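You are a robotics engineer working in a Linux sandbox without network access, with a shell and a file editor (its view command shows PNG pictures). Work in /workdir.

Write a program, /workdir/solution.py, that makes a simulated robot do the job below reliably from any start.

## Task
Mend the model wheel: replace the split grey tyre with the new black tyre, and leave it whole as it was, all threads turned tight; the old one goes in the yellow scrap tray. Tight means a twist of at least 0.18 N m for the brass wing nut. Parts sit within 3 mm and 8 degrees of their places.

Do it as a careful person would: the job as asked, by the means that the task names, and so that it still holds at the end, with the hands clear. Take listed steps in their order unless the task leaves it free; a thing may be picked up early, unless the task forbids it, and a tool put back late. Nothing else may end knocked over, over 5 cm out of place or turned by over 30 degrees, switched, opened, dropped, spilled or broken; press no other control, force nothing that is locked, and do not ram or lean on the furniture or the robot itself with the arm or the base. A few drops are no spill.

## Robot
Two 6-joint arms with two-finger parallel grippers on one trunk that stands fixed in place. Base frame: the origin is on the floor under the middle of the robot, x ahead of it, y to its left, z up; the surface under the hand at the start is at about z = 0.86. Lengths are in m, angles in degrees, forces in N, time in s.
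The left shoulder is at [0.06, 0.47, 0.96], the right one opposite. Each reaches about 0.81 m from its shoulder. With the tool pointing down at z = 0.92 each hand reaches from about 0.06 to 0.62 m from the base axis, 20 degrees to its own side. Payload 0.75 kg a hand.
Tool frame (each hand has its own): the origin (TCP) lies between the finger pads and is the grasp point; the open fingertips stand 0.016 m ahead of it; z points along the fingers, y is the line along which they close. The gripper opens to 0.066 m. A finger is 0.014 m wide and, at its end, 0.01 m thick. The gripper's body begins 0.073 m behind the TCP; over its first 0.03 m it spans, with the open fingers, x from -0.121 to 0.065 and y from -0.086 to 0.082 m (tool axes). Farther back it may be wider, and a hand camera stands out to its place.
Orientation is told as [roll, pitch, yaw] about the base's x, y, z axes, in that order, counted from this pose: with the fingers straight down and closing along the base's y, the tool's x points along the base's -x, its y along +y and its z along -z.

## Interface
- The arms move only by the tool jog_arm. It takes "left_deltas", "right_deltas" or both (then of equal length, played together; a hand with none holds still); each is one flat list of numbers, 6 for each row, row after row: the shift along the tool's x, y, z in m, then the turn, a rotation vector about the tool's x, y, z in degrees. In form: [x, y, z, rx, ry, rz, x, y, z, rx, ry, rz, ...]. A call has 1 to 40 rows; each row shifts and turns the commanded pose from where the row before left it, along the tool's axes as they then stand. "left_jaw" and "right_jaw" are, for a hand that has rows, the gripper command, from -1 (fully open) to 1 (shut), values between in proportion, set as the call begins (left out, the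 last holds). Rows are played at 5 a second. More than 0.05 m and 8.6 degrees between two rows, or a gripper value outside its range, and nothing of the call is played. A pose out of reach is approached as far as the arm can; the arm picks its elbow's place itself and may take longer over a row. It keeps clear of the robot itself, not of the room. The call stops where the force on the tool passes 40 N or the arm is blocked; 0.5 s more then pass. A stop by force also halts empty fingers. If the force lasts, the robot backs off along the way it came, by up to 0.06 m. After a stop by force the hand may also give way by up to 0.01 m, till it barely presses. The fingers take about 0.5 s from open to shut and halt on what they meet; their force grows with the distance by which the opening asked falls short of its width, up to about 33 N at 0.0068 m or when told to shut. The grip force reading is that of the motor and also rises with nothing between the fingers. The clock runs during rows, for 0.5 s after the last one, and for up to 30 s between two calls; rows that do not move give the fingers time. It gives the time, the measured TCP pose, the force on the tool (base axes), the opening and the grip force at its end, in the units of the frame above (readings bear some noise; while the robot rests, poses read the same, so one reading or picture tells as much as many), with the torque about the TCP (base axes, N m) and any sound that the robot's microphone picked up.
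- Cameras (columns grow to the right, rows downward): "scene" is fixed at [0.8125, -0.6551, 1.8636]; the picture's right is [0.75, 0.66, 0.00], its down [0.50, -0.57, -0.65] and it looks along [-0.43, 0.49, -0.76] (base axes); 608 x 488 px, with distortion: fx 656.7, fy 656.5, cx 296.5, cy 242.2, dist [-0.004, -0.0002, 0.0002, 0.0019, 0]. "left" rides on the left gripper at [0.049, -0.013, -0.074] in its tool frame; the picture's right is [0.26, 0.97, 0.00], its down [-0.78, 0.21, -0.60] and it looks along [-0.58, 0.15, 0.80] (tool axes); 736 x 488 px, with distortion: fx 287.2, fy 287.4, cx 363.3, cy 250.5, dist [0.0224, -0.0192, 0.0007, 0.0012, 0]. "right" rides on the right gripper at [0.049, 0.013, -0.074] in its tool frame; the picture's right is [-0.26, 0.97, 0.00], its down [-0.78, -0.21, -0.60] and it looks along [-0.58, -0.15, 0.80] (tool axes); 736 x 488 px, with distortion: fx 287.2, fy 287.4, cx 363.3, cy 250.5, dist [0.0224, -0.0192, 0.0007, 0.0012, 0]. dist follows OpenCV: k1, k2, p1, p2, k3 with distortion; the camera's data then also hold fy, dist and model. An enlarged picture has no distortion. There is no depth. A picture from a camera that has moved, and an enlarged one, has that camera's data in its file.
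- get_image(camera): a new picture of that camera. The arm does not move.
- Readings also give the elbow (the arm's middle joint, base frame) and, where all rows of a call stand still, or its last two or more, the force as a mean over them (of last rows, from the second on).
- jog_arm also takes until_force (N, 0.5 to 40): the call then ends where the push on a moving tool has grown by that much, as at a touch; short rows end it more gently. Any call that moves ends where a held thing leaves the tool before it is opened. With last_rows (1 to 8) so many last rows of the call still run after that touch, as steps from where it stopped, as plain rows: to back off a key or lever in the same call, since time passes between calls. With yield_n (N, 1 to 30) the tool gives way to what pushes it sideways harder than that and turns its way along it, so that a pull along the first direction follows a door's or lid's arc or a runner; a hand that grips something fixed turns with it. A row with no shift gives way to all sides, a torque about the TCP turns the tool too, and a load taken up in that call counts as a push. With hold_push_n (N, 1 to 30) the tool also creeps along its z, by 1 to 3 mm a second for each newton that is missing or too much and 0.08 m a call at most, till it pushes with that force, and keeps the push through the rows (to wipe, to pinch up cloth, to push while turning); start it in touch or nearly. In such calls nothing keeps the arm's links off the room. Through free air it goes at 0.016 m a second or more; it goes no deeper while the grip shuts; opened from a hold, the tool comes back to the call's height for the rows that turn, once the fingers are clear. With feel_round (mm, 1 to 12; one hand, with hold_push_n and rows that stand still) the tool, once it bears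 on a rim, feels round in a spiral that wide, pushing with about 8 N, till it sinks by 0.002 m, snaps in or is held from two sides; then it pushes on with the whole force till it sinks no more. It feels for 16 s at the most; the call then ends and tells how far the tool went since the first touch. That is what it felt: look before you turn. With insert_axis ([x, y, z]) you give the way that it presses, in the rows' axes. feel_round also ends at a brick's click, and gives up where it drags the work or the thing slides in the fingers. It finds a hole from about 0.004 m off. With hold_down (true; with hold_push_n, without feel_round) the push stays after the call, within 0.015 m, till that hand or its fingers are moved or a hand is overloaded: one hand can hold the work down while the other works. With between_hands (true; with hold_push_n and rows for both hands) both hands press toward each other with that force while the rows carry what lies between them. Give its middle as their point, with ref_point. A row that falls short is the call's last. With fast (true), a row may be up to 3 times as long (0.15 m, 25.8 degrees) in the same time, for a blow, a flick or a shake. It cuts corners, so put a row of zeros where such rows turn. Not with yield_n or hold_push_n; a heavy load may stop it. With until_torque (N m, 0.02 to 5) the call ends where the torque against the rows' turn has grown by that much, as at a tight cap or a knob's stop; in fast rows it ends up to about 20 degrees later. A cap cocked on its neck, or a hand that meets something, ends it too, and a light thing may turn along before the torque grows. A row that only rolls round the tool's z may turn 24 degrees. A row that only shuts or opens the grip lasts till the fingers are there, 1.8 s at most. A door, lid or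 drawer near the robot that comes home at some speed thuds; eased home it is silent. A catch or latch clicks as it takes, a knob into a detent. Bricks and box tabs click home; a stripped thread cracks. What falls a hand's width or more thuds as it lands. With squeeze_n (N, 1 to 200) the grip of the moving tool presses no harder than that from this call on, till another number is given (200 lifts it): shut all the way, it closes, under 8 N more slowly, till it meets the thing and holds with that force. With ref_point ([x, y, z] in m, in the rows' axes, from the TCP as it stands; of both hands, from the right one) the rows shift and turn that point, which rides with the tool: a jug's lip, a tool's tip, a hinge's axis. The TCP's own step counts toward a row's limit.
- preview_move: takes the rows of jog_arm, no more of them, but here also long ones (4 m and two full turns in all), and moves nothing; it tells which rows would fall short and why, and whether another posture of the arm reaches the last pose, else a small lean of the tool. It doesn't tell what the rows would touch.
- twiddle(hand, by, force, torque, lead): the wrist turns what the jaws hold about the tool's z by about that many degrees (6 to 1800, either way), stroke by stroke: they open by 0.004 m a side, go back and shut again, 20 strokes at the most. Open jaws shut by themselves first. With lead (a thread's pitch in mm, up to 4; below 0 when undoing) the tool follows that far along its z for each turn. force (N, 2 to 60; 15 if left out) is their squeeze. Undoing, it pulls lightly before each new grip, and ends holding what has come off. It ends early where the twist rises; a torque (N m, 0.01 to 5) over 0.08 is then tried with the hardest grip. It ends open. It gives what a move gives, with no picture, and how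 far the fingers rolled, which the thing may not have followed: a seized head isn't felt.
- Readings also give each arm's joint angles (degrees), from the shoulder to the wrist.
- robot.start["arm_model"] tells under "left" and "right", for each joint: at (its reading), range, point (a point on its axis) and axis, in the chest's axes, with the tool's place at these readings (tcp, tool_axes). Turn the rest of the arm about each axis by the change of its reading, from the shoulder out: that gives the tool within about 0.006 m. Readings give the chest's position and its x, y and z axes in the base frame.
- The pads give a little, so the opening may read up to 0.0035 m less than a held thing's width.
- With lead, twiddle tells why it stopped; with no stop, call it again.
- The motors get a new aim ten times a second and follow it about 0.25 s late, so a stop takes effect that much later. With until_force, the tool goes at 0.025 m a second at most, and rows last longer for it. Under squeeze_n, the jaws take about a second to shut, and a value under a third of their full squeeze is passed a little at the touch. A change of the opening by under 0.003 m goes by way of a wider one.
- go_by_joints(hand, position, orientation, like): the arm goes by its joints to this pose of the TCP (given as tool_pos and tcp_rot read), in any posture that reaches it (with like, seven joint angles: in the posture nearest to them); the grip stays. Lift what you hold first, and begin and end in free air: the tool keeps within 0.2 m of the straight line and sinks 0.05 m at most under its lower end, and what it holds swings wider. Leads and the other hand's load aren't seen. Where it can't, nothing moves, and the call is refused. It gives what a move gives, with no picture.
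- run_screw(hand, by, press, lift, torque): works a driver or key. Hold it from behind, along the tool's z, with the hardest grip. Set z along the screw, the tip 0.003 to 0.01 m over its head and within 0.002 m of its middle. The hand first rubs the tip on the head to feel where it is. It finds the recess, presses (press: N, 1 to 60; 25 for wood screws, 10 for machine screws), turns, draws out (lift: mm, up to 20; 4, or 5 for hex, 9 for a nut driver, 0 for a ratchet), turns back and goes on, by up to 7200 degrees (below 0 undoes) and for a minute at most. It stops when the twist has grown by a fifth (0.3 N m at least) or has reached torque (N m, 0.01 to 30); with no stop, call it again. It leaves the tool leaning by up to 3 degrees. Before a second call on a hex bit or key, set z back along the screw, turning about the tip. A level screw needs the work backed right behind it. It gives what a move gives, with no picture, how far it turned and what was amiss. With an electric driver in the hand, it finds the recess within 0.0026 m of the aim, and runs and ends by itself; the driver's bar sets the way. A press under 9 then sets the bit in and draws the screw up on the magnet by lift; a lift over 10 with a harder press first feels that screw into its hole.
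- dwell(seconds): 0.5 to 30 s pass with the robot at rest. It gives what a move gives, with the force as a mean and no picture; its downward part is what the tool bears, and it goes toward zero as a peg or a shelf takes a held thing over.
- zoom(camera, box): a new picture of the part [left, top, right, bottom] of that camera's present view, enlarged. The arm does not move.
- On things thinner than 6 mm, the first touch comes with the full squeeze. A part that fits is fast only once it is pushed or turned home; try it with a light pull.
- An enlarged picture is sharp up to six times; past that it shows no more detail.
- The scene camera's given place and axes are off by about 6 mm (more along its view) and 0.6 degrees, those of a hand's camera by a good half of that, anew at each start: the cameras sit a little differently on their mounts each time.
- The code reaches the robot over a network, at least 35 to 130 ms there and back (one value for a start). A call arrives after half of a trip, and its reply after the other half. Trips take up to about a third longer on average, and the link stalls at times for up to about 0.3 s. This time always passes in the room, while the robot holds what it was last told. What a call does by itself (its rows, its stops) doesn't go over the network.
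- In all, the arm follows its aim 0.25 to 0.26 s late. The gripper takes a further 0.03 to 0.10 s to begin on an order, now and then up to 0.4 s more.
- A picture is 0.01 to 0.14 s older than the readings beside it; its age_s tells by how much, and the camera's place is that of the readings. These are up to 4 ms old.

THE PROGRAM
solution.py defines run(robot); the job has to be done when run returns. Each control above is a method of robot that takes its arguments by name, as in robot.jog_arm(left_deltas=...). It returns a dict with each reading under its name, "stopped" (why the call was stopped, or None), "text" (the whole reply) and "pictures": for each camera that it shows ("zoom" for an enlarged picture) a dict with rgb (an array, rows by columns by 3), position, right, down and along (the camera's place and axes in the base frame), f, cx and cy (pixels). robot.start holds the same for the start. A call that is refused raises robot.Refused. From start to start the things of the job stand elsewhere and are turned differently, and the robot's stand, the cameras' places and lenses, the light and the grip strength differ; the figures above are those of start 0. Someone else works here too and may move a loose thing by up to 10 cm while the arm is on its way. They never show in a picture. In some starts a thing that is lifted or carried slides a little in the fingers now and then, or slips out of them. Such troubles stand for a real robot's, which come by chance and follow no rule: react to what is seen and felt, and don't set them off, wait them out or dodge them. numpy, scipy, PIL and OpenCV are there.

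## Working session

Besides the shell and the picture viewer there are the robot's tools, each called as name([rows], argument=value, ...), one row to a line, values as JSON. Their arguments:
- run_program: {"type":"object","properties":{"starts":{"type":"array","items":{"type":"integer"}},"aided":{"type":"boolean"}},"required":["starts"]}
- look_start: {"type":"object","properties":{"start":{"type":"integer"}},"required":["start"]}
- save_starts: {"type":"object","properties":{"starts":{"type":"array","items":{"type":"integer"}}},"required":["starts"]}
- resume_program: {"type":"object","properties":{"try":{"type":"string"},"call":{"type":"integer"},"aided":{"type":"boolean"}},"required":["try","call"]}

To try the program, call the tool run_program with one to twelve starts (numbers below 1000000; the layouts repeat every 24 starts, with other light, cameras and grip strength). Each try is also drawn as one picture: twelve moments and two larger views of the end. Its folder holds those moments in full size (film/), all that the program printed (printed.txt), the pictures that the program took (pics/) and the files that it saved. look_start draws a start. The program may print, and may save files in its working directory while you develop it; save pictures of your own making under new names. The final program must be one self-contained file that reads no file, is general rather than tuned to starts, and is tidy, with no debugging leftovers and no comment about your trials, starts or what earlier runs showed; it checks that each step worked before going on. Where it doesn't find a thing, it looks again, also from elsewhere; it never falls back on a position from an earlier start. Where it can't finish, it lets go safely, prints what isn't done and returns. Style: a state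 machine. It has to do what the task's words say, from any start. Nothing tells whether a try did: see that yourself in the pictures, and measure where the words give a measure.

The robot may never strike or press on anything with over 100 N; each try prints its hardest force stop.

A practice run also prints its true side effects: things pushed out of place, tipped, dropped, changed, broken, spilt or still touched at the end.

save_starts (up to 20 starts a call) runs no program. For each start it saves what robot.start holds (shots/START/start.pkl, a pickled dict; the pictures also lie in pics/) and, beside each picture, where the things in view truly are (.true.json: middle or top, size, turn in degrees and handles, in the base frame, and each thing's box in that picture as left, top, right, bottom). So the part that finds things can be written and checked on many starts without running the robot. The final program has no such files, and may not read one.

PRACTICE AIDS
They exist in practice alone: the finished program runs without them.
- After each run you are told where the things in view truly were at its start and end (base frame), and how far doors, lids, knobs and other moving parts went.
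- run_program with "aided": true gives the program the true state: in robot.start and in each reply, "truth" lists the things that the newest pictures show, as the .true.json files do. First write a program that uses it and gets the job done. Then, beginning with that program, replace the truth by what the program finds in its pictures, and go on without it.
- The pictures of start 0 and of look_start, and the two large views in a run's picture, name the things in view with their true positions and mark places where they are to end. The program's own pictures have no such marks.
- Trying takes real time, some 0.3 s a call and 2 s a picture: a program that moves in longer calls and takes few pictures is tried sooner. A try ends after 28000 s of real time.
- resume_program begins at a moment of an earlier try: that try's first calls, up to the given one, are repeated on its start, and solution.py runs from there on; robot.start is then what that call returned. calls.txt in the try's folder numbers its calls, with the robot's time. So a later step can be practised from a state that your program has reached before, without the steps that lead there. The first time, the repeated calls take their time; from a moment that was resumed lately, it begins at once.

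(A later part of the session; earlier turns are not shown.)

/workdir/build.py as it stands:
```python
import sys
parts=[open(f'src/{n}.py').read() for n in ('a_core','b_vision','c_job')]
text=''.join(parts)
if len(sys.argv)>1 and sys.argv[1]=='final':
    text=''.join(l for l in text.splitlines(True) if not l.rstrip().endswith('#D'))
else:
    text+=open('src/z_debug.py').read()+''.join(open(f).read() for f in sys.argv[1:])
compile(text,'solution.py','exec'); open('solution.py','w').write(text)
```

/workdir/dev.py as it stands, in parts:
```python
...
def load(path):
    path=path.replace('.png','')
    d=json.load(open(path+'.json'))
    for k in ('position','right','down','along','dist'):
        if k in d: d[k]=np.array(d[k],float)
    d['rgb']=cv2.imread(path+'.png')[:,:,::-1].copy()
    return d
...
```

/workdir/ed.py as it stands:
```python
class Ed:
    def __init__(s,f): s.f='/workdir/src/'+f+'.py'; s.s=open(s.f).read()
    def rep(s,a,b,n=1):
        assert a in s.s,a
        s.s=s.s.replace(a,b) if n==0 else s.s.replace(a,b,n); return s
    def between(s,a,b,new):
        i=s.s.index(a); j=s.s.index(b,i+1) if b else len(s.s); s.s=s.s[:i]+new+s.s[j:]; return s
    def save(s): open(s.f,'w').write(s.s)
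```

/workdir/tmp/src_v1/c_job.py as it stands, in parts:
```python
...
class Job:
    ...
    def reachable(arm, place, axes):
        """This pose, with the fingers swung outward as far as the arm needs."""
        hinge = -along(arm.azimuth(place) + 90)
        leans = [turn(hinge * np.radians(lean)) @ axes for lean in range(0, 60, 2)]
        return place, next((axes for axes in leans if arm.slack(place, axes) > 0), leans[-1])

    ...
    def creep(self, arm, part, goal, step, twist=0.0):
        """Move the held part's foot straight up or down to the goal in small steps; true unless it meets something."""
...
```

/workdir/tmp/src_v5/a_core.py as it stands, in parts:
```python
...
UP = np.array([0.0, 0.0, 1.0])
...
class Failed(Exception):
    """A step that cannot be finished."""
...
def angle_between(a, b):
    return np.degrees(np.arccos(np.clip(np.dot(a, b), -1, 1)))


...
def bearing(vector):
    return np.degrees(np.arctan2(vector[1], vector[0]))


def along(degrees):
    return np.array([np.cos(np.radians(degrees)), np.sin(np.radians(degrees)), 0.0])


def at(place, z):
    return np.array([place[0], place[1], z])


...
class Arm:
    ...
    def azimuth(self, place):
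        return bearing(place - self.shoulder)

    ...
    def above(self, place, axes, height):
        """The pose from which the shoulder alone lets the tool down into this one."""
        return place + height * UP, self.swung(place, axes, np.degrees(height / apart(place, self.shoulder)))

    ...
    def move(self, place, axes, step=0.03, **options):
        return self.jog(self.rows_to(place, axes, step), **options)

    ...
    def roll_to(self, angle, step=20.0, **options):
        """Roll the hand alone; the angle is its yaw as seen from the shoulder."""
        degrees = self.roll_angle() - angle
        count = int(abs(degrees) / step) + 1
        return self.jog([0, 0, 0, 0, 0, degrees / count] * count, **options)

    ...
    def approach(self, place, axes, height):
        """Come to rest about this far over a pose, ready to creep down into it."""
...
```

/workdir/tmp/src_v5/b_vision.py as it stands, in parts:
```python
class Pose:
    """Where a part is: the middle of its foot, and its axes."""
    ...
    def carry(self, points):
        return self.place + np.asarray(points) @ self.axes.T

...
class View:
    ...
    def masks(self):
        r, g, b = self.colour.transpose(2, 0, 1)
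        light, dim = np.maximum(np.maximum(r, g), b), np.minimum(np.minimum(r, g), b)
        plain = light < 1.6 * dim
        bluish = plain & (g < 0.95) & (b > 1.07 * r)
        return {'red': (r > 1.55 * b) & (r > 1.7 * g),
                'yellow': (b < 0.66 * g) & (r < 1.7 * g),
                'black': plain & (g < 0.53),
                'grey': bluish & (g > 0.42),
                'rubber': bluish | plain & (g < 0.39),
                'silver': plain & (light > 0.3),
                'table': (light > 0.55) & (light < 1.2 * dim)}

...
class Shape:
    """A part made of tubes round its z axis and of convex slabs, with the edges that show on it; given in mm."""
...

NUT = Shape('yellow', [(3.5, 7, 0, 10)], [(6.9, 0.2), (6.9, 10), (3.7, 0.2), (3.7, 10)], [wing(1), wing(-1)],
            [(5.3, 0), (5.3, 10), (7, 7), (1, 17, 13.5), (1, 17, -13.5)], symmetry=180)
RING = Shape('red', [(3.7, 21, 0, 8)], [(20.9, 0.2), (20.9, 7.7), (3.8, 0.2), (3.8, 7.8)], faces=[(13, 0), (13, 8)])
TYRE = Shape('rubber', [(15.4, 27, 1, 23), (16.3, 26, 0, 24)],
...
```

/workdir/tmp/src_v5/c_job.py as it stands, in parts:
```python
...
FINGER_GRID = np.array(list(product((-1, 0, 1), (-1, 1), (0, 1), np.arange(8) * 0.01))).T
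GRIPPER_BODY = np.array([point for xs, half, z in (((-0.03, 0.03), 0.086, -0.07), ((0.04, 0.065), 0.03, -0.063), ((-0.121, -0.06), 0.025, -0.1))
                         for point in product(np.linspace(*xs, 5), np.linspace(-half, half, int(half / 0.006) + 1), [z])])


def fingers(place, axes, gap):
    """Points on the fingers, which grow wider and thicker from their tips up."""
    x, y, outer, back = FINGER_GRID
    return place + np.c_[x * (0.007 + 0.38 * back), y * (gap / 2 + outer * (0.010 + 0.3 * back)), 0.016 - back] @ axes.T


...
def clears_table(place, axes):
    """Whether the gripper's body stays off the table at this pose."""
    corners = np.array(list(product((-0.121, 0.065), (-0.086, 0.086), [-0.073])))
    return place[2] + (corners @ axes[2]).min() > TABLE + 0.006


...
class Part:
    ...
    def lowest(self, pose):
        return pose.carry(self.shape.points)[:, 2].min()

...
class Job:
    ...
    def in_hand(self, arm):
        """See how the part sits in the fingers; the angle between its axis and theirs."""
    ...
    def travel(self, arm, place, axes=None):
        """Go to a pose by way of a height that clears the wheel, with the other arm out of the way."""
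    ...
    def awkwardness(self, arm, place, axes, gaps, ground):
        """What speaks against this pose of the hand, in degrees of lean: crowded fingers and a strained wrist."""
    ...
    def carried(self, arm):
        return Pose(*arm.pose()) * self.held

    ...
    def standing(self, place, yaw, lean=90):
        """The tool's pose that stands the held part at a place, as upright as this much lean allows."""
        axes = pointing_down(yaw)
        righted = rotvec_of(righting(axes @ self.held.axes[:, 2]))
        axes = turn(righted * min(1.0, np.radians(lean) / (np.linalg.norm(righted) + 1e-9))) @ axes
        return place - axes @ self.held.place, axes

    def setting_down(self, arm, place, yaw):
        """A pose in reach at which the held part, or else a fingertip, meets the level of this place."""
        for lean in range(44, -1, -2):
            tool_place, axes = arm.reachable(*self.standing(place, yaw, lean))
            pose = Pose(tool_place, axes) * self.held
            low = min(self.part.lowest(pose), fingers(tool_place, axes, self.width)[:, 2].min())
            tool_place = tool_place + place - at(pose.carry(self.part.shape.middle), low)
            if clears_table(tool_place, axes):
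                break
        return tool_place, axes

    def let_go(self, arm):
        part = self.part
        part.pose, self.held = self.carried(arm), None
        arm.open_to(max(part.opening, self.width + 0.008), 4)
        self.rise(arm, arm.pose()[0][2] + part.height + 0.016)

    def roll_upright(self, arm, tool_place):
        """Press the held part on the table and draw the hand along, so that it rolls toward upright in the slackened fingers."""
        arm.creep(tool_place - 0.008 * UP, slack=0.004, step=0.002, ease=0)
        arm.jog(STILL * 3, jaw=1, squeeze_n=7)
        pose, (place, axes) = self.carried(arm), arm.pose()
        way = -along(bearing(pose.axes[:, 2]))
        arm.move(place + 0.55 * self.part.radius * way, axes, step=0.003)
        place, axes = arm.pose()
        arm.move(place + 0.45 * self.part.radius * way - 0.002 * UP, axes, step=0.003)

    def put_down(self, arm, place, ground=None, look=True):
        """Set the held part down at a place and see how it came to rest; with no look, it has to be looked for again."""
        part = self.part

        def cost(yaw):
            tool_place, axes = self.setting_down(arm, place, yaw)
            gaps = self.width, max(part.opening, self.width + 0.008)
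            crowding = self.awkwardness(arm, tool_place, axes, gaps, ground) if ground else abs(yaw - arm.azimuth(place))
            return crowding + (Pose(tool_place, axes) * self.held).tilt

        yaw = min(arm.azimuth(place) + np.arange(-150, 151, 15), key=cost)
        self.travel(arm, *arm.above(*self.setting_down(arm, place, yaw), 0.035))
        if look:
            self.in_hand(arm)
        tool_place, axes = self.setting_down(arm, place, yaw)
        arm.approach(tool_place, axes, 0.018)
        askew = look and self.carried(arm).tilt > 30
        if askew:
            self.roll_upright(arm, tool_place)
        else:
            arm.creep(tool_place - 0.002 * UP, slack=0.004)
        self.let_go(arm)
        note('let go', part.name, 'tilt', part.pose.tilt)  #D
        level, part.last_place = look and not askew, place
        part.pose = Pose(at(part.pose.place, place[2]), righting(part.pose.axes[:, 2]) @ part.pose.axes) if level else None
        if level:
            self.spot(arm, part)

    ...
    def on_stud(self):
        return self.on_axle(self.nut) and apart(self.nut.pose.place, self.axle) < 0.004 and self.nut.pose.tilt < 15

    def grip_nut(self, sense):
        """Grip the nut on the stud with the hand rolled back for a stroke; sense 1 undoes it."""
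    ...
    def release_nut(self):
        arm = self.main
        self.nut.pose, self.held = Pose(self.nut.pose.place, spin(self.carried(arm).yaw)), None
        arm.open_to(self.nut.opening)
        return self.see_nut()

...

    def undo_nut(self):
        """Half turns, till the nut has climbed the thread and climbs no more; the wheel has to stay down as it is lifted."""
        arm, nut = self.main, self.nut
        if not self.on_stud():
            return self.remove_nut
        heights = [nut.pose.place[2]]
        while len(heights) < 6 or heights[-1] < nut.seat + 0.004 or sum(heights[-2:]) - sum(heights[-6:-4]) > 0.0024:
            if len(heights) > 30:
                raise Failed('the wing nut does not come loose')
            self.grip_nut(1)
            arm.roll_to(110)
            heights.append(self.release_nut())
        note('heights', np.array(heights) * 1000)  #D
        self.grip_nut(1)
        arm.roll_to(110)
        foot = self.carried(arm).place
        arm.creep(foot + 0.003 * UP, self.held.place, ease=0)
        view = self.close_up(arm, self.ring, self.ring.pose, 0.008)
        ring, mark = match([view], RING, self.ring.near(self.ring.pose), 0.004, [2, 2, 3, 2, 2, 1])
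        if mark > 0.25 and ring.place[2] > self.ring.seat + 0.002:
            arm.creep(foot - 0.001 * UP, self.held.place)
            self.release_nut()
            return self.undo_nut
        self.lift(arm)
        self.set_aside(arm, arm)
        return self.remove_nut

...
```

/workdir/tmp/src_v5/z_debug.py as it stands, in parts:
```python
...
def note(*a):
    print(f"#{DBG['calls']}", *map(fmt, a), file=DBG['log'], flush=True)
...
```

View /workdir/tmp/s.png

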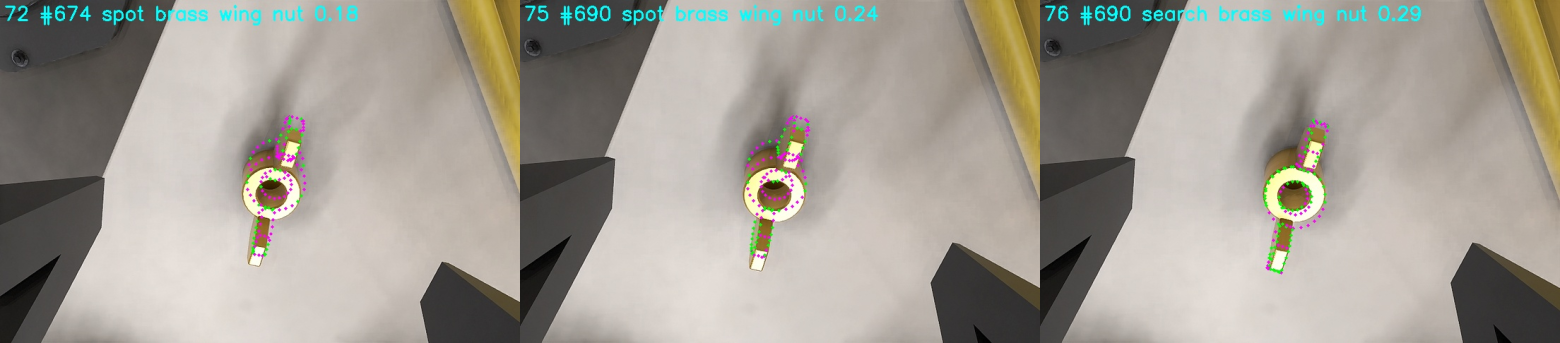

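```bash
cd /workdir && cat dev.py | head -60; cat > t29.py <<'E'
import cv2,pickle,numpy as np,glob
for n in (72,75):
    d=pickle.load(open(f'runs/036_start7/see{n:03d}.pkl','rb'))
    im=cv2.imread(f'runs/036_start7/see{n:03d}.jpg')[:,:,::-1]; im=255*(im/255.)**1.25
    print(im.shape,d['white'])
    s=im.shape[1]/520
    for (u,v) in [(272,213),(250,195),(292,200),(290,155),(255,258),(262,232),(272,196),(400,200),(265,160)]:
        p=im[int(v*s),int(u*s)]; print((u,v),p.round(),(p/d['white']).round(2))
E
python3 t29.py; sed -n 186,262p runs/036_start7/log.txt | cut -c1-200
```

```text
import json,cv2,numpy as np,glob,os,pickle
from scipy.spatial.transform import Rotation as Rot
from scipy.optimize import least_squares
np.set_printoptions(precision=4,suppress=True,linewidth=170)
def load(path):
    path=path.replace('.png','')
    d=json.load(open(path+'.json'))
    for k in ('position','right','down','along','dist'):
        if k in d: d[k]=np.array(d[k],float)
    d['rgb']=cv2.imread(path+'.png')[:,:,::-1].copy()
    return d
def sheet(ims,cols,out,w=None):
    if w: ims=[cv2.resize(i,(w,int(w*i.shape[0]/i.shape[1])),interpolation=cv2.INTER_AREA) for i in ims]
    H=max(i.shape[0] for i in ims);W=max(i.shape[1] for i in ims)
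    rows=(len(ims)+cols-1)//cols
    S=np.zeros((rows*H,cols*W,3),np.uint8)
    for k,i in enumerate(ims):
        if i.ndim==2: i=np.dstack([i]*3)
        S[k//cols*H:k//cols*H+i.shape[0],k%cols*W:k%cols*W+i.shape[1]]=i
    cv2.imwrite(out,S[:,:,::-1])
(486, 736, 3) [217.2139738  209.         202.61135371]
(272, 213) [250. 255. 223.] [1.15 1.22 1.1 ]
(250, 195) [202.  18. 179.] [0.93 0.08 0.88]
(292, 200) [255. 254. 235.] [1.17 1.21 1.16]
(290, 155) [255. 217. 236.] [1.17 1.04 1.17]
(255, 258) [255. 255. 241.] [1.17 1.22 1.19]
(262, 232) [128.  86.  29.] [0.59 0.41 0.14]
(272, 196) [107.  68.  36.] [0.49 0.33 0.18]
(400, 200) [184. 173. 163.] [0.84 0.83 0.8 ]
(265, 160) [105.  71.  39.] [0.48 0.34 0.19]
(486, 736, 3) [210.97816594 203.         196.79475983]
(272, 213) [255. 253. 229.] [1.21 1.24 1.16]
(250, 195) [80. 59. 19.] [0.38 0.29 0.1 ]
(292, 200) [156. 152. 145.] [0.74 0.75 0.73]
(290, 155) [134. 126. 119.] [0.63 0.62 0.61]
(255, 258) [199. 188. 182.] [0.94 0.93 0.93]
(262, 232) [187. 179. 172.] [0.89 0.88 0.87]
(272, 196) [255. 255. 217.] [1.21 1.26 1.1 ]
(400, 200) [175. 164. 154.] [0.83 0.81 0.78]
(265, 160) [234.   7. 218.] [1.11 0.03 1.11]
#179   grip_nut/creep/nudge l p=[  0.2  -0.  952.9] lean=[-0.6  0.2] roll=-71 aim=[-0.7 -0.2 -2.9] gap=39.6 F=[0.  0.4 1.8] Tz=0.0  
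#180   grip_nut/creep/nudge l p=[  0.3  -0.  950.9] lean=[-0.6  0.2] roll=-71 aim=[-0.8 -0.3 -2.9] gap=39.6 F=[ 2.6 -0.1  2.1] Tz=0.0  
#181   grip_nut/creep/nudge l p=[ -0.2   0.8 950.9] lean=[-0.2  0.2] roll=-71 aim=[ 0.1 -0.5  1.1] gap=39.6 F=[-8.   0.7 -1.5] Tz=0.0  
#182   grip_nut/centre/nudge l p=[  0.3   0.1 950.3] lean=[-0.5  0.1] roll=-71 aim=[-0.2 -0.4  1.7] gap=39.6 F=[ 4.7 -1.   1.1] Tz=0.01  
#183   grip_nut/shut/open_to l p=[  0.3  -0.  950.4] lean=[-0.5  0.2] roll=-71 aim=[-0.3 -0.3  1.6] gap=12.9 F=[-5.2  0.2 -0.4] Tz=-0.02  
#184   attempt/undo_nut/roll_to l foot=[  0.6  -1.  931.8] lean=[-1.3  0.3] roll=110 aim=[-0.6  0.3  1.4] gap=12.9 F=[5.  0.3 7. ] Tz=-0.01  
#185   undo_nut/release_nut/open_to l p=[  0.1  -0.6 950.5] lean=[-0.7  0.2] roll=110 aim=[-0.6  0.3  1.5] gap=40.2 F=[-3.3 -1.3 -0.1] Tz=0.02  
#186   see_nut/close_up/look l p=[  0.1  -0.6 950.5] lean=[-0.8  0.3] roll=110 aim=[-0.6  0.3  1.5] gap=40.2 F=[-2.3 -0.6  0.2] Tz=0.0  
#187 SEE27 see_nut brass wing nut [ -0.6   0.5 931.7] tilt 1.9 yaw 65 m=0.73 | true [  0.    0.  931.6] tilt 0 yaw -115.0
#188   undo_nut/grip_nut/roll_to l p=[  0.5   0.1 949.6] lean=[-0.6  0.1] roll=-71 aim=[-0.4 -0.5  2.4] gap=40.2 F=[-7.1 -0.7 -2.5] Tz=-0.03  
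#189   grip_nut/shut/open_to l p=[  0.2  -0.2 950.4] lean=[-0.6  0.2] roll=-71 aim=[-0.4 -0.1  1.6] gap=13.1 F=[ 6.6 -0.3  4. ] Tz=0.04  
#190   attempt/undo_nut/roll_to l foot=[  0.6  -1.3 933.8] lean=[-1.3  0.3] roll=110 aim=[-0.7  0.3 -0.4] gap=13.1 F=[-6.1  1.6  0.8] Tz=-0.05  
#191   undo_nut/release_nut/open_to l p=[  0.2  -0.8 952.2] lean=[-0.7  0.2] roll=110 aim=[-0.8  0.3 -0.2] gap=40.0 F=[ 3.1 -1.   1.4] Tz=0.03  
#192   see_nut/close_up/look l p=[  0.2  -0.8 952. ] lean=[-0.7  0.2] roll=110 aim=[-0.8  0.3  0. ] gap=40.0 F=[ 2.5 -0.   2. ] Tz=0.01  
#193 SEE28 see_nut brass wing nut [ -0.4   0.5 931.6] tilt 1.9 yaw 65 m=0.74 | true [  0.    0.  931.6] tilt 0 yaw 65.0
#193 heights [924.8 925.7 926.2 926.5 927.3 928.  928.4 929.3 929.6 929.8 930.5 931.  931.4 931.5 931.7 931.6]
#194   undo_nut/grip_nut/roll_to l p=[  1.2  -0.7 951.1] lean=[-0.8  0.2] roll=-70 aim=[-1.4 -0.4  0.9] gap=40.0 F=[ 3.2 -0.4  1.2] Tz=-0.01  
#195   grip_nut/centre/nudge l p=[  0.7   0.7 949.3] lean=[-0.5  0.1] roll=-70 aim=[-1.  -1.1  2.7] gap=40.0 F=[5.2 0.5 2.5] Tz=-0.04  
#196   grip_nut/centre/nudge l p=[  0.4   0.7 948.4] lean=[-0.4  0.2] roll=-70 aim=[-0.8 -1.5  3.7] gap=40.0 F=[7.3 0.3 1.2] Tz=0.05  
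#197   grip_nut/shut/open_to l p=[ -0.3   1.5 950.1] lean=[-0.2  0.2] roll=-70 aim=[ 0.2 -1.6  2. ] gap=13.0 F=[-8.3  0.8 -2.2] Tz=-0.02  
#198   attempt/undo_nut/roll_to l foot=[  0.2   1.2 929.8] lean=[-0.  -0.1] roll=40 aim=[0. 0. 0.] gap=19.5 F=[3.  1.6 1.1] Tz=-0.77 stopped in row 9 (left hand): the arm was blocked (hand on somethin
#198 MISHAP stopped in row 9 (left hand): the arm was blocked (hand on something outside); the commanded pose is now the measured one
#199   attempt/recover/open_to l p=[ -1.1   0.2 948.3] lean=[-0.2 -0.3] roll=39 aim=[-0.1  0.1  0. ] gap=40.1 F=[5.2 0.2 1.7] Tz=-0.01  
#200   recover/rise/move l p=[ -0.4  -0.6 981.6] lean=[-1.3 -0.3] roll=38 aim=[-1.1  0.3  7.3] gap=40.1 F=[ 1.6 -0.1 -0.8] Tz=0.01  
#201   attempt/recover/open_to l p=[  0.1  -0.2 983.9] lean=[-1.5 -0.4] roll=38 aim=[-1.2 -0.3  5. ] gap=66.0 F=[-4.5  0.2 -3.6] Tz=0.01  
#202   from_over_the_axle/travel/move l p=[-14.2  12.1 995.2] lean=[0.1 0. ] roll=0 aim=[-2.9  0.4  9.7] gap=66.0 F=[12.5 -0.4  1.8] Tz=0.01  
#203   from_over_the_axle/travel/move l p=[-15.5  14.7 998. ] lean=[ 0.4 -0. ] roll=0 aim=[-1.7  0.8 11.7] gap=66.0 F=[ 3.7 -0.7 -1.8] Tz=0.02  
#204   locate/close_up/look l p=[-15.5  14.8 998.4] lean=[ 0.4 -0. ] roll=0 aim=[-1.6  0.7 11.3] gap=66.0 F=[ 4.8 -0.  -1.4] Tz=-0.02  
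#205 SEE29 search brass wing nut [  0.9  -0.4 929.7] tilt 1.5 yaw 103 m=0.68 | true [  0.    0.  931.6] tilt 0 yaw 103.0
#206   grip_nut/travel/move l p=[  -2.     3.2 1006.6] lean=[-5.  -0.2] roll=-32 aim=[ 2.3  0.4 -6. ] gap=66.0 F=[-1.1 -0.1  1.1] Tz=0.05  
#207   grip_nut/travel/move l p=[  1.5   0.1 979.3] lean=[-3.1  0. ] roll=-32 aim=[ 1.1 -0.5 -7.5] gap=66.0 F=[-4.3 -0.2 -0.4] Tz=0.03  
#208   undo_nut/grip_nut/open_to l p=[  2.1  -0.1 978.9] lean=[-3.3  0.1] roll=-32 aim=[ 0.5 -0.8 -7.1] gap=39.9 F=[ 0.7 -0.3  1.8] Tz=-0.01  
#209   grip_nut/approach/move l p=[  1.6  -0.9 968.6] lean=[-2.2  0.2] roll=-33 aim=[-1.4 -1.3 -7.9] gap=39.9 F=[-1.2  0.1  0.9] Tz=-0.01  
#210   grip_nut/creep/nudge l p=[ -0.   -0.2 963. ] lean=[-1.7  0.2] roll=-33 aim=[-1.  -1.  -2.2] gap=39.9 F=[4.7 0.1 1.7] Tz=0.02  
#211   grip_nut/creep/nudge l p=[ -0.6   0.4 962.9] lean=[-1.4  0.2] roll=-33 aim=[-0.1 -1.  -4.1] gap=39.9 F=[-6.9 -0.2 -1.7] Tz=-0.03  
#212   grip_nut/creep/nudge l p=[ -0.6   0.3 962.9] lean=[-1.4  0.2] roll=-33 aim=[ 0.3 -0.9 -6.1] gap=39.9 F=[-3.7 -0.4  0.1] Tz=0.01  
#213   grip_nut/creep/nudge l p=[  0.2  -0.3 962.2] lean=[-1.6  0.2] roll=-33 aim=[-0.3 -1.1 -7.5] gap=39.9 F=[1.7 0.3 3. ] Tz=-0.01  
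#214   grip_nut/creep/nudge l p=[  0.2  -0.5 959.5] lean=[-1.4  0.1] roll=-33 aim=[-0.7 -0.9 -6.7] gap=39.9 F=[ 1.6 -0.1  1.8] Tz=0.0  
#215   grip_nut/creep/nudge l p=[ -0.3   0.3 955.2] lean=[-0.9  0.1] roll=-33 aim=[-0.1 -1.2 -4.4] gap=39.9 F=[-7.  -0.7 -2.1] Tz=-0.02  
#216   grip_nut/creep/nudge l p=[ -0.4   0.5 951.8] lean=[-0.4  0.1] roll=-33 aim=[ 0.4 -1.2 -3. ] gap=39.9 F=[-11.    0.6  -2.8] Tz=0.02  
#217   grip_nut/creep/nudge l p=[ -0.2   0.2 951.1] lean=[-0.4  0.1] roll=-33 aim=[ 0.4 -1.1 -4.3] gap=39.9 F=[-9.1 -0.  -1.8] Tz=0.01  
#218   grip_nut/creep/nudge l p=[  0.4  -0.5 950.5] lean=[-0.6  0.1] roll=-33 aim=[-0.5 -1.1 -5.7] gap=39.9 F=[ 2.7 -0.2  1.5] Tz=0.01  
#219   grip_nut/creep/nudge l p=[  0.4  -0.4 949.6] lean=[-0.5  0.1] roll=-33 aim=[-0.9 -1.1 -6.8] gap=39.9 F=[-0.1 -0.8  1.2] Tz=-0.02  
#220   grip_nut/creep/nudge l p=[ -0.9   0.8 945.1] lean=[0.5 0.1] roll=-33 aim=[ 0.4 -1.1 -4.2] gap=39.9 F=[-10.1   0.3  -1.7] Tz=-0.08  
#221   grip_nut/creep/nudge l p=[ -0.5   0.7 945.7] lean=[0.5 0. ] roll=-32 aim=[ 0.1 -1.3 -0.9] gap=39.9 F=[-1.1 -0.1  1.6] Tz=0.04  
#222   grip_nut/centre/nudge l p=[ -0.7   0.1 945.6] lean=[0.5 0. ] roll=-32 aim=[ 0.4 -0.7 -0.8] gap=39.9 F=[-7.5  0.6 -1.1] Tz=-0.02  
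#223   grip_nut/shut/open_to l p=[ -0.   -0.6 945.1] lean=[ 0.1 -0. ] roll=-32 aim=[-0.6 -0.7 -0.3] gap=12.9 F=[ 6.9 -1.   5.6] Tz=-0.01  
#224   attempt/undo_nut/roll_to l foot=[  0.1   0.1 929.9] lean=[0.5 0.9] roll=35 aim=[0. 0. 0.] gap=18.6 F=[-2.8  0.8 -0.1] Tz=-0.73 stopped in row 7 (left hand): the arm was blocked (hand on somethi
#224 MISHAP stopped in row 7 (left hand): the arm was blocked (hand on something outside); the commanded pose is now the measured one
#225   attempt/recover/open_to l p=[ -1.   -1.4 945.3] lean=[ 0.2 -0.1] roll=38 aim=[0.3 1.1 0. ] gap=40.4 F=[-0.5  0.1 -0.3] Tz=-0.02  
#226   recover/rise/move l p=[ -0.5  -0.5 982. ] lean=[-0.9 -0.3] roll=38 aim=[ 0.7 -0.   6.9] gap=40.4 F=[12.4 -0.6  2.6] Tz=0.0  
#227   attempt/recover/open_to l p=[  0.1  -0.2 981.1] lean=[-0.9 -0.4] roll=38 aim=[ 0.5 -0.6  7.8] gap=66.0 F=[ 7.7 -0.8 -0.2] Tz=-0.03  
#228   from_over_the_axle/travel/move l p=[-15.1  13.  999.2] lean=[-0.1  0. ] roll=0 aim=[0.  1.7 8.4] gap=66.0 F=[12.8 -1.1  2.1] Tz=0.03  
#229   from_over_the_axle/travel/move l p=[-14.8  13.6 999.2] lean=[-0.2  0. ] roll=-0 aim=[0.2 2.5 9.2] gap=66.0 F=[ 2.3 -0.2 -2.1] Tz=0.02  
#230   locate/close_up/look l p=[-14.7  13.6 999.6] lean=[-0.2  0. ] roll=-0 aim=[0.1 2.4 8.8] gap=66.0 F=[ 2.3  0.2 -0.5] Tz=0.0  
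#231 SEE30 search brass wing nut [  1.   -0.4 929.9] tilt 1.5 yaw 104 m=0.68 | true [  0.    0.  931.6] tilt 0 yaw 104.0
#232   grip_nut/travel/move l p=[  -1.     2.2 1002.5] lean=[-4.1 -0.3] roll=-31 aim=[ 2.5  0.5 -4.7] gap=66.0 F=[-10.1  -0.1  -3.2] Tz=0.03  
#233   grip_nut/travel/move l p=[ -0.1   0.  982.6] lean=[-3.8 -0.1] roll=-31 aim=[ 2.4  0.5 -9.4] gap=66.0 F=[ 1.2 -1.2  2.5] Tz=0.01  
#234   undo_nut/grip_nut/open_to l p=[  0.2  -0.1 979.7] lean=[-3.4 -0. ] roll=-31 aim=[ 2.1  0.4 -6.5] gap=40.0 F=[-3.4 -0.1 -0.2] Tz=0.04  
#235   grip_nut/approach/move l p=[ -0.3  -0.2 970.6] lean=[-2.5  0.2] roll=-31 aim=[ 2.1  0.8 -9.1] gap=40.0 F=[1.  0.7 2.5] Tz=0.04  
#236   grip_nut/creep/nudge l p=[  0.6   0.1 968.2] lean=[-2.5  0.2] roll=-31 aim=[ 1.6  0.2 -8.7] gap=40.0 F=[ 0.6 -0.   2.1] Tz=0.04  
#237   grip_nut/creep/nudge l p=[ -0.   -0.3 964. ] lean=[-2.   0.3] roll=-31 aim=[ 1.4  0.7 -6.5] gap=40.0 F=[-5.4 -0.2 -1.2] Tz=-0.03  
#238   grip_nut/creep/nudge l p=[  0.3  -0.2 961.3] lean=[-1.7  0.3] roll=-31 aim=[ 1.3  0.4 -5.7] gap=40.0 F=[-7.3  0.4 -0.8] Tz=0.01  
#239   grip_nut/creep/nudge l p=[ -0.    0.2 958.3] lean=[-1.1  0.2] roll=-31 aim=[ 1.5  0.3 -4.7] gap=40.0 F=[-7.  -0.7 -1.2] Tz=-0.02  
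#240   grip_nut/creep/nudge l p=[ -0.    0.3 958.2] lean=[-1.1  0.2] roll=-31 aim=[ 1.5  0.3 -6.6] gap=40.0 F=[-2.6  0.9 -0.1] Tz=0.0  
#241   grip_nut/creep/nudge l p=[  0.1  -0.  955.1] lean=[-0.8  0.2] roll=-31 aim=[ 1.2  0.4 -5.5] gap=40.0 F=[-7.3  0.7 -1.6] Tz=0.01  
#242   grip_nut/creep/nudge l p=[  0.5  -0.2 951.5] lean=[-0.5  0.2] roll=-31 aim=[ 0.8  0.3 -3.9] gap=40.0 F=[-10.7   0.1  -2.4] Tz=0.0  
#243   grip_nut/creep/nudge l p=[  0.3  -0.3 950.8] lean=[-0.4  0.2] roll=-31 aim=[ 0.5  0.6 -5.2] gap=40.0 F=[-6.3 -0.  -0.6] Tz=-0.06  
#244   grip_nut/creep/nudge l p=[  0.2  -0.3 950.6] lean=[-0.4  0.2] roll=-31 aim=[ 0.2  0.7 -7. ] gap=40.0 F=[-0.5  0.6  1.8] Tz=0.01  
#245   grip_nut/creep/nudge l p=[ -0.3  -0.  946.6] lean=[0.2 0.3] roll=-31 aim=[ 0.5  0.8 -4.9] gap=40.0 F=[-9.7 -0.  -1.8] Tz=-0.03  
#246   grip_nut/creep/nudge l p=[ -0.4   0.7 945.7] lean=[0.5 0.1] roll=-31 aim=[1.1 0.4 0. ] gap=40.0 F=[-4.7  0.5 -0.7] Tz=-0.02  
#247   grip_nut/shut/open_to l p=[ -0.2   0.5 945.7] lean=[0.5 0.1] roll=-31 aim=[0.8 0.4 0. ] gap=12.9 F=[ 3.8 -1.   4.5] Tz=0.01  
#248   attempt/undo_nut/roll_to l foot=[  1.3   0.2 929.6] lean=[0.4 0.5] roll=38 aim=[0. 0. 0.] gap=19.1 F=[8.4 0.7 4.8] Tz=-0.76 stopped in row 7 (left hand): the arm was blocked (hand on something 
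#248 MISHAP stopped in row 7 (left hand): the arm was blocked (hand on something outside); the commanded pose is now the measured one
#249   attempt/recover/open_to l p=[ -0.4  -1.4 945.5] lean=[-0.1 -0.1] roll=39 aim=[-0.2  0.8 -0.1] gap=39.8 F=[-1.6 -0.2 -1.1] Tz=0.0  
#250   recover/rise/move l p=[ -0.3  -0.5 978.5] lean=[-0.8 -0.2] roll=38 aim=[ 0.5 -0.  10.4] gap=39.8 F=[-1.  -0.1 -2.6] Tz=0.01  
#251   recover/rise/move l p=[  0.4  -0.9 989.4] lean=[-3.  -0.3] roll=38 aim=[-0.6 -0.4  9.8] gap=39.8 F=[12.4  0.1  3. ] Tz=-0.01  
```

```bash
cd /workdir && sed -n 262,345p runs/036_start7/log.txt | grep -v "creep/nudge\|travel/move" | cut -c1-175 | head -50; grep -i "thread\|crack\|click\|sound" runs/036_start7/calls.txt | head
```

```text
#251   recover/rise/move l p=[  0.4  -0.9 989.4] lean=[-3.  -0.3] roll=38 aim=[-0.6 -0.4  9.8] gap=39.8 F=[12.4  0.1  3. ] Tz=-0.01  
#252   attempt/recover/open_to l p=[  0.3  -0.8 989.1] lean=[-3.  -0.3] roll=38 aim=[-0.4 -0.4 10.1] gap=65.6 F=[ 5.9  0.  -1.2] Tz=0.04  
#255   locate/close_up/look l p=[-15.4  14.5 999.9] lean=[0.1 0.1] roll=0 aim=[-0.9  1.2  7.9] gap=65.6 F=[6.2 0.3 0.2] Tz=-0.02  
#256 SEE31 search brass wing nut [  1.   -0.5 929.7] tilt 1.5 yaw 104 m=0.68 | true [  0.    0.  931.6] tilt 0 yaw 104.0
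#259   undo_nut/grip_nut/open_to l p=[  0.5  -1.4 979.7] lean=[-3.9  0.1] roll=-31 aim=[ 0.6  0.7 -6.4] gap=40.0 F=[-0.1 -0.8  0.8] Tz=0.02  
#260   grip_nut/approach/move l p=[ -0.   -0.9 969.9] lean=[-2.6  0.1] roll=-31 aim=[-0.1  1.4 -8.5] gap=40.0 F=[ 1.8 -0.2  1.3] Tz=0.02  
#272   grip_nut/centre/nudge l p=[  0.5   0.6 947.8] lean=[-0.  0.] roll=-31 aim=[ 0.1 -1.4 -0.3] gap=40.0 F=[ 7.8 -0.6  1.1] Tz=0.04  
#273   grip_nut/shut/open_to l p=[ -0.4   0.6 945.4] lean=[-0.  0.] roll=-31 aim=[ 0.8 -0.8  2.1] gap=13.1 F=[-0.5  0.1  0.1] Tz=-0.05  
#274   attempt/undo_nut/roll_to l foot=[ -1.2   1.2 932.5] lean=[-1.3  0.9] roll=110 aim=[ 0.4  0.1 -0.7] gap=12.4 F=[ 5.3 -0.4  1.3] Tz=-0.05  
#275   undo_nut/release_nut/open_to l p=[ -0.5  -0.4 947.9] lean=[-0.2  0. ] roll=110 aim=[ 0.2  0.  -0.4] gap=40.0 F=[ 1.4  0.3 -0.4] Tz=-0.01  
#276   see_nut/close_up/look l p=[ -0.5  -0.4 947.9] lean=[-0.2  0. ] roll=110 aim=[ 0.2  0.  -0.4] gap=40.0 F=[ 0.8 -0.2  1.3] Tz=-0.02  
#277 SEE32 see_nut brass wing nut [ -0.1   0.8 931.4] tilt 2.2 yaw 41 m=0.71 | true [  0.    0.  931.6] tilt 0 yaw -139.0
#278   undo_nut/grip_nut/roll_to l p=[ -0.3  -1.3 949.9] lean=[-0.3  0.2] roll=-93 aim=[-0.6  0.5 -2.4] gap=40.0 F=[0.7 0.6 1.1] Tz=0.0  
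#279   grip_nut/centre/nudge l p=[ -0.5  -1.2 949.2] lean=[-0.2  0.1] roll=-94 aim=[-0.9  1.4 -1.7] gap=40.0 F=[ 4.7 -0.4  1.3] Tz=-0.01  
#280   grip_nut/centre/nudge l p=[ -0.9   0.1 946.7] lean=[0.1 0.1] roll=-94 aim=[-0.   1.6  0.8] gap=40.0 F=[ 6.6 -1.1  1.7] Tz=0.03  
#281   grip_nut/centre/nudge l p=[ -0.7   0.3 946.7] lean=[0.1 0.1] roll=-94 aim=[0.5 1.7 0.8] gap=40.0 F=[-6.8 -0.1 -2.1] Tz=0.02  
#282   grip_nut/shut/open_to l p=[ -0.1   0.4 946.8] lean=[0.  0.1] roll=-94 aim=[0.1 1.2 0.7] gap=12.9 F=[ 3.2 -1.5  1.1] Tz=-0.01  
#283   attempt/undo_nut/roll_to l foot=[ -0.3   0.8 931.4] lean=[0.1 0.2] roll=109 aim=[0.1 1.1 0.7] gap=12.9 F=[ 8.8 -0.6  4.9] Tz=0.04  
#284   undo_nut/release_nut/open_to l p=[  0.2   0.7 946.8] lean=[0. 0.] roll=110 aim=[0.1 0.8 0.7] gap=40.1 F=[2.1 0.1 0. ] Tz=0.0  
#285   see_nut/close_up/look l p=[  0.2   0.8 946.8] lean=[0. 0.] roll=110 aim=[0.2 0.7 0.7] gap=40.1 F=[ 2.6 -0.2 -0.4] Tz=-0.03  
#286 SEE33 see_nut brass wing nut [  0.    0.5 931.9] tilt 1.8 yaw 64 m=0.75 | true [  0.    0.  931.6] tilt 0 yaw 64.0
#287   undo_nut/grip_nut/roll_to l p=[  0.7   1.4 948.6] lean=[0.1 0.1] roll=-71 aim=[ 0.3 -0.1 -1.1] gap=40.1 F=[2.6 0.6 1.3] Tz=0.0  
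#288   grip_nut/centre/nudge l p=[  1.1   1.3 948.5] lean=[-0.  0.] roll=-71 aim=[ 0.2 -1.3 -1. ] gap=40.1 F=[1.8 0.3 0.6] Tz=-0.01  
#289   grip_nut/centre/nudge l p=[  0.3   1.  948.7] lean=[-0.  0.] roll=-71 aim=[ 0.6 -1.7 -1.2] gap=40.1 F=[-6.2  0.3 -0.3] Tz=-0.01  
#290   grip_nut/centre/nudge l p=[  0.5  -0.1 948.6] lean=[-0.2  0. ] roll=-71 aim=[ 0.  -1.7 -1.1] gap=40.1 F=[-0.8 -0.1  0.7] Tz=0.03  
#291   grip_nut/shut/open_to l p=[  0.4  -0.2 951.2] lean=[-0.2  0. ] roll=-71 aim=[ 0.  -1.6 -3.7] gap=12.8 F=[-10.4   0.1   0.5] Tz=-0.06  
#292   attempt/undo_nut/roll_to l foot=[  0.2  -1.1 930.1] lean=[-0.6  0.1] roll=110 aim=[ 0.2 -0.7 -1.9] gap=12.8 F=[ 7.9 -0.3  3.9] Tz=-0.03  
#293   undo_nut/release_nut/open_to l p=[ -0.9  -0.3 949.4] lean=[-0.2  0.2] roll=110 aim=[ 0.9 -0.6 -1.9] gap=39.9 F=[-7.6 -0.9 -1.9] Tz=0.02  
#294   see_nut/close_up/look l p=[ -0.8  -0.4 949.5] lean=[-0.2  0.2] roll=110 aim=[ 0.7 -0.6 -2. ] gap=39.9 F=[-6.2 -0.3 -1.4] Tz=0.01  
#295 SEE34 see_nut brass wing nut [ -0.   -0.2 931.8] tilt 1.9 yaw 63 m=0.73 | true [  0.    0.  931.6] tilt 0 yaw -117.0
#296   undo_nut/grip_nut/roll_to l p=[ -0.1  -1.4 949.6] lean=[-0.6  0.2] roll=-71 aim=[-0.5 -0.4 -2.1] gap=39.9 F=[6.  0.6 2.5] Tz=-0.02  
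#297   grip_nut/centre/nudge l p=[ -0.3  -1.4 948.5] lean=[-0.5  0.2] roll=-72 aim=[-0.9  0.5 -1. ] gap=39.9 F=[-5.1 -0.1 -2.2] Tz=0.0  
#298   grip_nut/centre/nudge l p=[ -1.1  -0.3 951.2] lean=[-0.2  0.2] roll=-72 aim=[-0.1  1.2 -3.7] gap=39.9 F=[-9.9 -0.5 -2.7] Tz=0.01  
#299   grip_nut/centre/nudge l p=[ -1.   -0.2 951.3] lean=[-0.1  0.2] roll=-72 aim=[ 0.3  1.7 -3.7] gap=39.9 F=[-7.7  0.1 -2.3] Tz=-0.06  
#300   grip_nut/centre/nudge l p=[ -0.2  -0.3 950.2] lean=[-0.2  0.1] roll=-72 aim=[ 0.1  1.8 -2.7] gap=39.9 F=[ 5.9 -0.4  2.4] Tz=-0.01  
#301   grip_nut/shut/open_to l p=[ -0.3   0.1 950.3] lean=[-0.1  0.1] roll=-72 aim=[ 0.4  1.6 -2.8] gap=13.2 F=[-8.6  0.8 -0.3] Tz=0.03  
#302   attempt/undo_nut/roll_to l foot=[  0.   -0.2 931.6] lean=[-0.3  0.2] roll=110 aim=[-0.2  1.3 -2.7] gap=13.2 F=[-1.6 -0.3  0.9] Tz=0.01  
#303   undo_nut/release_nut/open_to l p=[  0.8  -0.4 952. ] lean=[-0.2  0. ] roll=110 aim=[-0.7  1.2 -4.5] gap=40.0 F=[-10.2   1.6  -2.4] Tz=-0.01  
#304   see_nut/close_up/look l p=[  0.9  -0.4 952.1] lean=[-0.2  0.1] roll=110 aim=[-0.8  1.1 -4.6] gap=40.0 F=[-9.   0.8 -1.9] Tz=-0.01  
#305 SEE35 see_nut brass wing nut [  0.6   0.4 931.5] tilt 1.8 yaw 65 m=0.74 | true [  0.    0.  931.6] tilt 0 yaw 65.0
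#306   undo_nut/grip_nut/roll_to l p=[  0.1   0.7 944.1] lean=[0.1 0.1] roll=-70 aim=[0.5 0.9 3.4] gap=40.0 F=[ 5.2 -0.1  0.3] Tz=-0.03  
#310   grip_nut/shut/open_to l p=[  0.7  -0.  948.8] lean=[-0.1  0.1] roll=-71 aim=[ 0.2  0.2 -1.3] gap=12.9 F=[-1.9  1.1  0.3] Tz=-0.01  
#311   attempt/undo_nut/roll_to l foot=[  0.9  -0.8 931.7] lean=[-0.4  0.2] roll=110 aim=[ 0.1  1.  -1.4] gap=12.9 F=[6.8 0.2 3.8] Tz=0.01  
#312   undo_nut/release_nut/open_to l p=[  0.3  -0.3 948.5] lean=[-0.2  0.1] roll=110 aim=[ 0.2  0.7 -1. ] gap=40.1 F=[ 5.9 -1.2  2. ] Tz=0.02  
#313   see_nut/close_up/look l p=[  0.3  -0.3 948.4] lean=[-0.2  0.1] roll=110 aim=[ 0.2  0.7 -0.9] gap=40.1 F=[ 5.2 -0.   1.6] Tz=-0.02  
#314 SEE36 see_nut brass wing nut [  0.1   0.1 932.1] tilt 1.8 yaw 63 m=0.74 | true [  0.    0.  931.6] tilt 0 yaw -117.0
#315   undo_nut/grip_nut/roll_to l p=[  0.4  -0.5 950.6] lean=[-0.4  0.1] roll=-72 aim=[ 0.   0.8 -3.1] gap=40.1 F=[0.9 0.3 1.3] Tz=0.0  
#316   grip_nut/shut/open_to l p=[  0.4  -0.4 950.1] lean=[-0.3  0.2] roll=-72 aim=[ 0.1  0.7 -2.6] gap=12.9 F=[-6.3  0.2  0.8] Tz=-0.03  
#317   attempt/undo_nut/roll_to l foot=[  1.1  -1.2 933.8] lean=[-0.8  0.3] roll=110 aim=[-0.1  0.6 -4.3] gap=12.9 F=[-10.2   0.8  -0.3] Tz=-0.01  
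#318   undo_nut/release_nut/open_to l p=[  0.9  -0.9 951.9] lean=[-0.4  0.2] roll=110 aim=[-0.6  0.7 -4.4] gap=40.1 F=[-10.    0.3  -2.5] Tz=0.0  
```

```bash
cd /workdir && cat > t29.py <<'E'
import cv2,pickle,numpy as np,glob
np.set_printoptions(precision=2,suppress=True,linewidth=200)
for r in sorted(glob.glob('runs/03[1-6]_*')):
    W=[];M=[]
    for f in sorted(glob.glob(r+'/see*.pkl')):
        d=pickle.load(open(f,'rb'))
        if d['name']=='brass wing nut' and d['who'] in('spot','see_nut','in_hand') and d['tool'] is not None: W.append(d['white'][1]); M.append((d['who'],d['m']))
    if W: print(r,int(min(W)),int(max(W)),{w:round(min([m for x,m in M if x==w],default=9),2) for w in('spot','see_nut','in_hand')})
E
python3 t29.py
```

```text
runs/031_start0 200 236 {'spot': 9, 'see_nut': 0.65, 'in_hand': 9}
runs/031_start12 169 201 {'spot': 9, 'see_nut': 0.55, 'in_hand': 9}
runs/031_start16 203 235 {'spot': 0.64, 'see_nut': 0.53, 'in_hand': 0.7}
runs/031_start19 180 189 {'spot': 9, 'see_nut': 0.65, 'in_hand': 9}
runs/031_start21 161 215 {'spot': 0.01, 'see_nut': 0.59, 'in_hand': 0.69}
runs/031_start22 169 222 {'spot': 0.62, 'see_nut': 0.55, 'in_hand': 0.7}
runs/032_start0 200 256 {'spot': 0.6, 'see_nut': 0.65, 'in_hand': 0.74}
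runs/032_start1 187 225 {'spot': 0.08, 'see_nut': 0.63, 'in_hand': 0.67}
runs/032_start12 170 223 {'spot': 0.47, 'see_nut': 0.54, 'in_hand': 0.29}
runs/032_start18 172 237 {'spot': 0.21, 'see_nut': 0.66, 'in_hand': 0.24}
runs/032_start4 185 221 {'spot': 0.16, 'see_nut': 0.66, 'in_hand': 0.74}
runs/032_start7 193 247 {'spot': 0.48, 'see_nut': 0.68, 'in_hand': 0.73}
runs/033_start0 200 255 {'spot': 0.32, 'see_nut': 0.65, 'in_hand': 0.65}
runs/033_start12 166 218 {'spot': 0.01, 'see_nut': 0.55, 'in_hand': 0.63}
runs/033_start18 187 236 {'spot': 0.29, 'see_nut': 0.66, 'in_hand': 0.7}
runs/033_start21 161 195 {'spot': 0.67, 'see_nut': 0.61, 'in_hand': 0.77}
runs/033_start4 203 217 {'spot': 0.61, 'see_nut': 0.66, 'in_hand': 0.4}
runs/033_start7 193 239 {'spot': 0.32, 'see_nut': 0.68, 'in_hand': 0.35}
runs/034_start24 185 232 {'spot': 0.3, 'see_nut': 0.31, 'in_hand': 0.41}
runs/034_start26 152 199 {'spot': 0.6, 'see_nut': 0.48, 'in_hand': 0.67}
runs/034_start27 162 200 {'spot': 0.61, 'see_nut': 0.6, 'in_hand': 0.69}
runs/034_start29 180 235 {'spot': 0.66, 'see_nut': 0.62, 'in_hand': 0.7}
runs/034_start33 198 227 {'spot': 0.63, 'see_nut': 0.63, 'in_hand': 0.71}
runs/034_start36 177 226 {'spot': 0.63, 'see_nut': 0.46, 'in_hand': 0.75}
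runs/035_start0 200 252 {'spot': 0.29, 'see_nut': 0.64, 'in_hand': 0.73}
runs/035_start4 203 237 {'spot': 0.44, 'see_nut': 0.67, 'in_hand': 0.76}
runs/036_start1 187 229 {'spot': 0.39, 'see_nut': 0.63, 'in_hand': 0.49}
runs/036_start12 173 223 {'spot': 0.5, 'see_nut': 0.54, 'in_hand': 0.61}
runs/036_start7 193 235 {'spot': 0.18, 'see_nut': 0.67, 'in_hand': 0.25}
```

```bash
cd /workdir && cat > tmp/e.py <<'E'
from ed import Ed
v=Ed('b_vision')
v.rep("""        return {'red': (r > 1.55 * b) & (r > 1.7 * g),
                'yellow': (b < 0.66 * g) & (r < 1.7 * g),
""","""        yellow = (b < 0.66 * g) & (r < 1.7 * g)
        glint = (self.rgb[..., :2].min(axis=2) > 247) & (g > 1.04)
        return {'red': (r > 1.55 * b) & (r > 1.7 * g),
                'yellow': yellow,
                'brass': yellow | glint,
""")
v.rep("NUT = Shape('yellow',","NUT = Shape('brass',")
v.rep("faces=[(13, 0), (13, 8)])","faces=[(13, 0), (13, 8), (21, 4)])")
v.save()
c=Ed('c_job')
c.rep("""GRIPPER_BODY = np.array([point for xs, half, z in (((-0.03, 0.03), 0.086, -0.07), ((0.04, 0.065), 0.03, -0.063), ((-0.121, -0.06), 0.025, -0.1))
                         for point in product(np.linspace(*xs, 5), np.linspace(-half, half, int(half / 0.006) + 1), [z])])
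""","""GRIPPER_SLABS = ((-0.03, 0.03), 0.086, [-0.07]), ((0.04, 0.065), 0.03, [-0.063]), ((-0.121, -0.045), 0.04, [-0.073, -0.09, -0.11])
GRIPPER_BODY = np.array([point for xs, half, zs in GRIPPER_SLABS
                         for point in product(np.linspace(*xs, 5), np.linspace(-half, half, int(half / 0.006) + 1), zs)])
""")
c.between("    def setting_down(","    def let_go(",'''    def best_setting(self, arm, place, yaws, ground):
        """The yaw and the pose in reach at which the held part, or else a fingertip, best meets the level of this place."""
        gaps, options = (self.width, max(self.part.opening, self.width + 0.008)), []
        for yaw, lean in product(yaws, np.arange(min(52, angle_between(self.held.axes[:, 2], -UP)), -4, -4).clip(0)):
            tool_place, axes = arm.reachable(*self.standing(place, yaw, lean))
            pose = Pose(tool_place, axes) * self.held
            low = min(self.part.lowest(pose), fingers(tool_place, axes, self.width)[:, 2].min())
            tool_place = tool_place + place - at(pose.carry(self.part.shape.middle), low)
            crowding = self.awkwardness(arm, tool_place, axes, gaps, ground) if ground else abs(yaw - arm.azimuth(place))
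            options.append((crowding + pose.tilt + self.BLOCKED * (not clears_table(tool_place, axes)), yaw, tool_place, axes))
        return min(options, key=lambda option: option[0])[1:]

''')
c.between("    def roll_upright(","    def put_down(",'''    def roll_upright(self, arm, tool_place):
        """Press the held part on the table and draw the hand along, so that it rolls toward upright in the slackened fingers."""
        arm.creep(tool_place - 0.008 * UP, slack=0.004, step=0.002, ease=0)
        way, radius = -along(bearing(self.carried(arm).axes[:, 2])), self.part.radius
        for shift, squeeze in ((0.006 * way, 200), (0.55 * radius * way, 7), (radius * (0.5 * way - 0.15 * UP), 7)):
            place, axes = arm.pose()
            arm.move(place + shift, axes, step=0.002, jaw=1, squeeze_n=squeeze)

''')
c.between("        part = self.part\n\n        def cost(yaw):","        arm.approach(tool_place, axes, 0.018)",'''        part = self.part
        yaw, tool_place, axes = self.best_setting(arm, place, arm.azimuth(place) + np.arange(-150, 151, 15), ground)
        self.travel(arm, *arm.above(tool_place, axes, 0.035))
        if look:
            self.in_hand(arm)
            _, tool_place, axes = self.best_setting(arm, place, [yaw], ground)
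''')
c.between("    def undo_nut(self):","        foot = self.carried(arm).place\n",'''    def undo_nut(self):
        """Half turns, till the nut has climbed the thread and climbs no more; the wheel has to stay down as it is lifted."""
        arm, nut = self.main, self.nut
        if not self.on_stud():
            return self.remove_nut
        heights = [nut.pose.place[2]]
        while True:
            high = heights[-1] > nut.seat + 0.004
            self.grip_nut(1)
            ended = arm.roll_to(110, 12, until_torque=0.25)['stopped'] if high else arm.roll_to(110)['stopped']
            if ended or high and len(heights) > 5 and sum(heights[-2:]) - sum(heights[-6:-4]) < 0.0024:
                break
            heights.append(self.release_nut())
            if len(heights) > 30:
                raise Failed('the wing nut does not come loose')
        note('heights', np.array(heights) * 1000, ended)  #D
''')
c.save()
E
PYTHONPATH=. python3 tmp/e.py && python3 build.py && sed -n '/def undo_nut/,/def remove_nut/p' src/c_job.py
```

```text
    def undo_nut(self):
        """Half turns, till the nut has climbed the thread and climbs no more; the wheel has to stay down as it is lifted."""
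        arm, nut = self.main, self.nut
        if not self.on_stud():
            return self.remove_nut
        heights = [nut.pose.place[2]]
        while True:
            high = heights[-1] > nut.seat + 0.004
            self.grip_nut(1)
            ended = arm.roll_to(110, 12, until_torque=0.25)['stopped'] if high else arm.roll_to(110)['stopped']
            if ended or high and len(heights) > 5 and sum(heights[-2:]) - sum(heights[-6:-4]) < 0.0024:
                break
            heights.append(self.release_nut())
            if len(heights) > 30:
                raise Failed('the wing nut does not come loose')
        note('heights', np.array(heights) * 1000, ended)  #D
        foot = self.carried(arm).place
        arm.creep(foot + 0.003 * UP, self.held.place, ease=0)
        view = self.close_up(arm, self.ring, self.ring.pose, 0.008)
        ring, mark = match([view], RING, self.ring.near(self.ring.pose), 0.004, [2, 2, 3, 2, 2, 1])
        if mark > 0.25 and ring.place[2] > self.ring.seat + 0.002:
            arm.creep(foot - 0.001 * UP, self.held.place)
            self.release_nut()
            return self.undo_nut
        self.lift(arm)
        self.set_aside(arm, arm)
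        return self.remove_nut

    def remove_nut(self):
```

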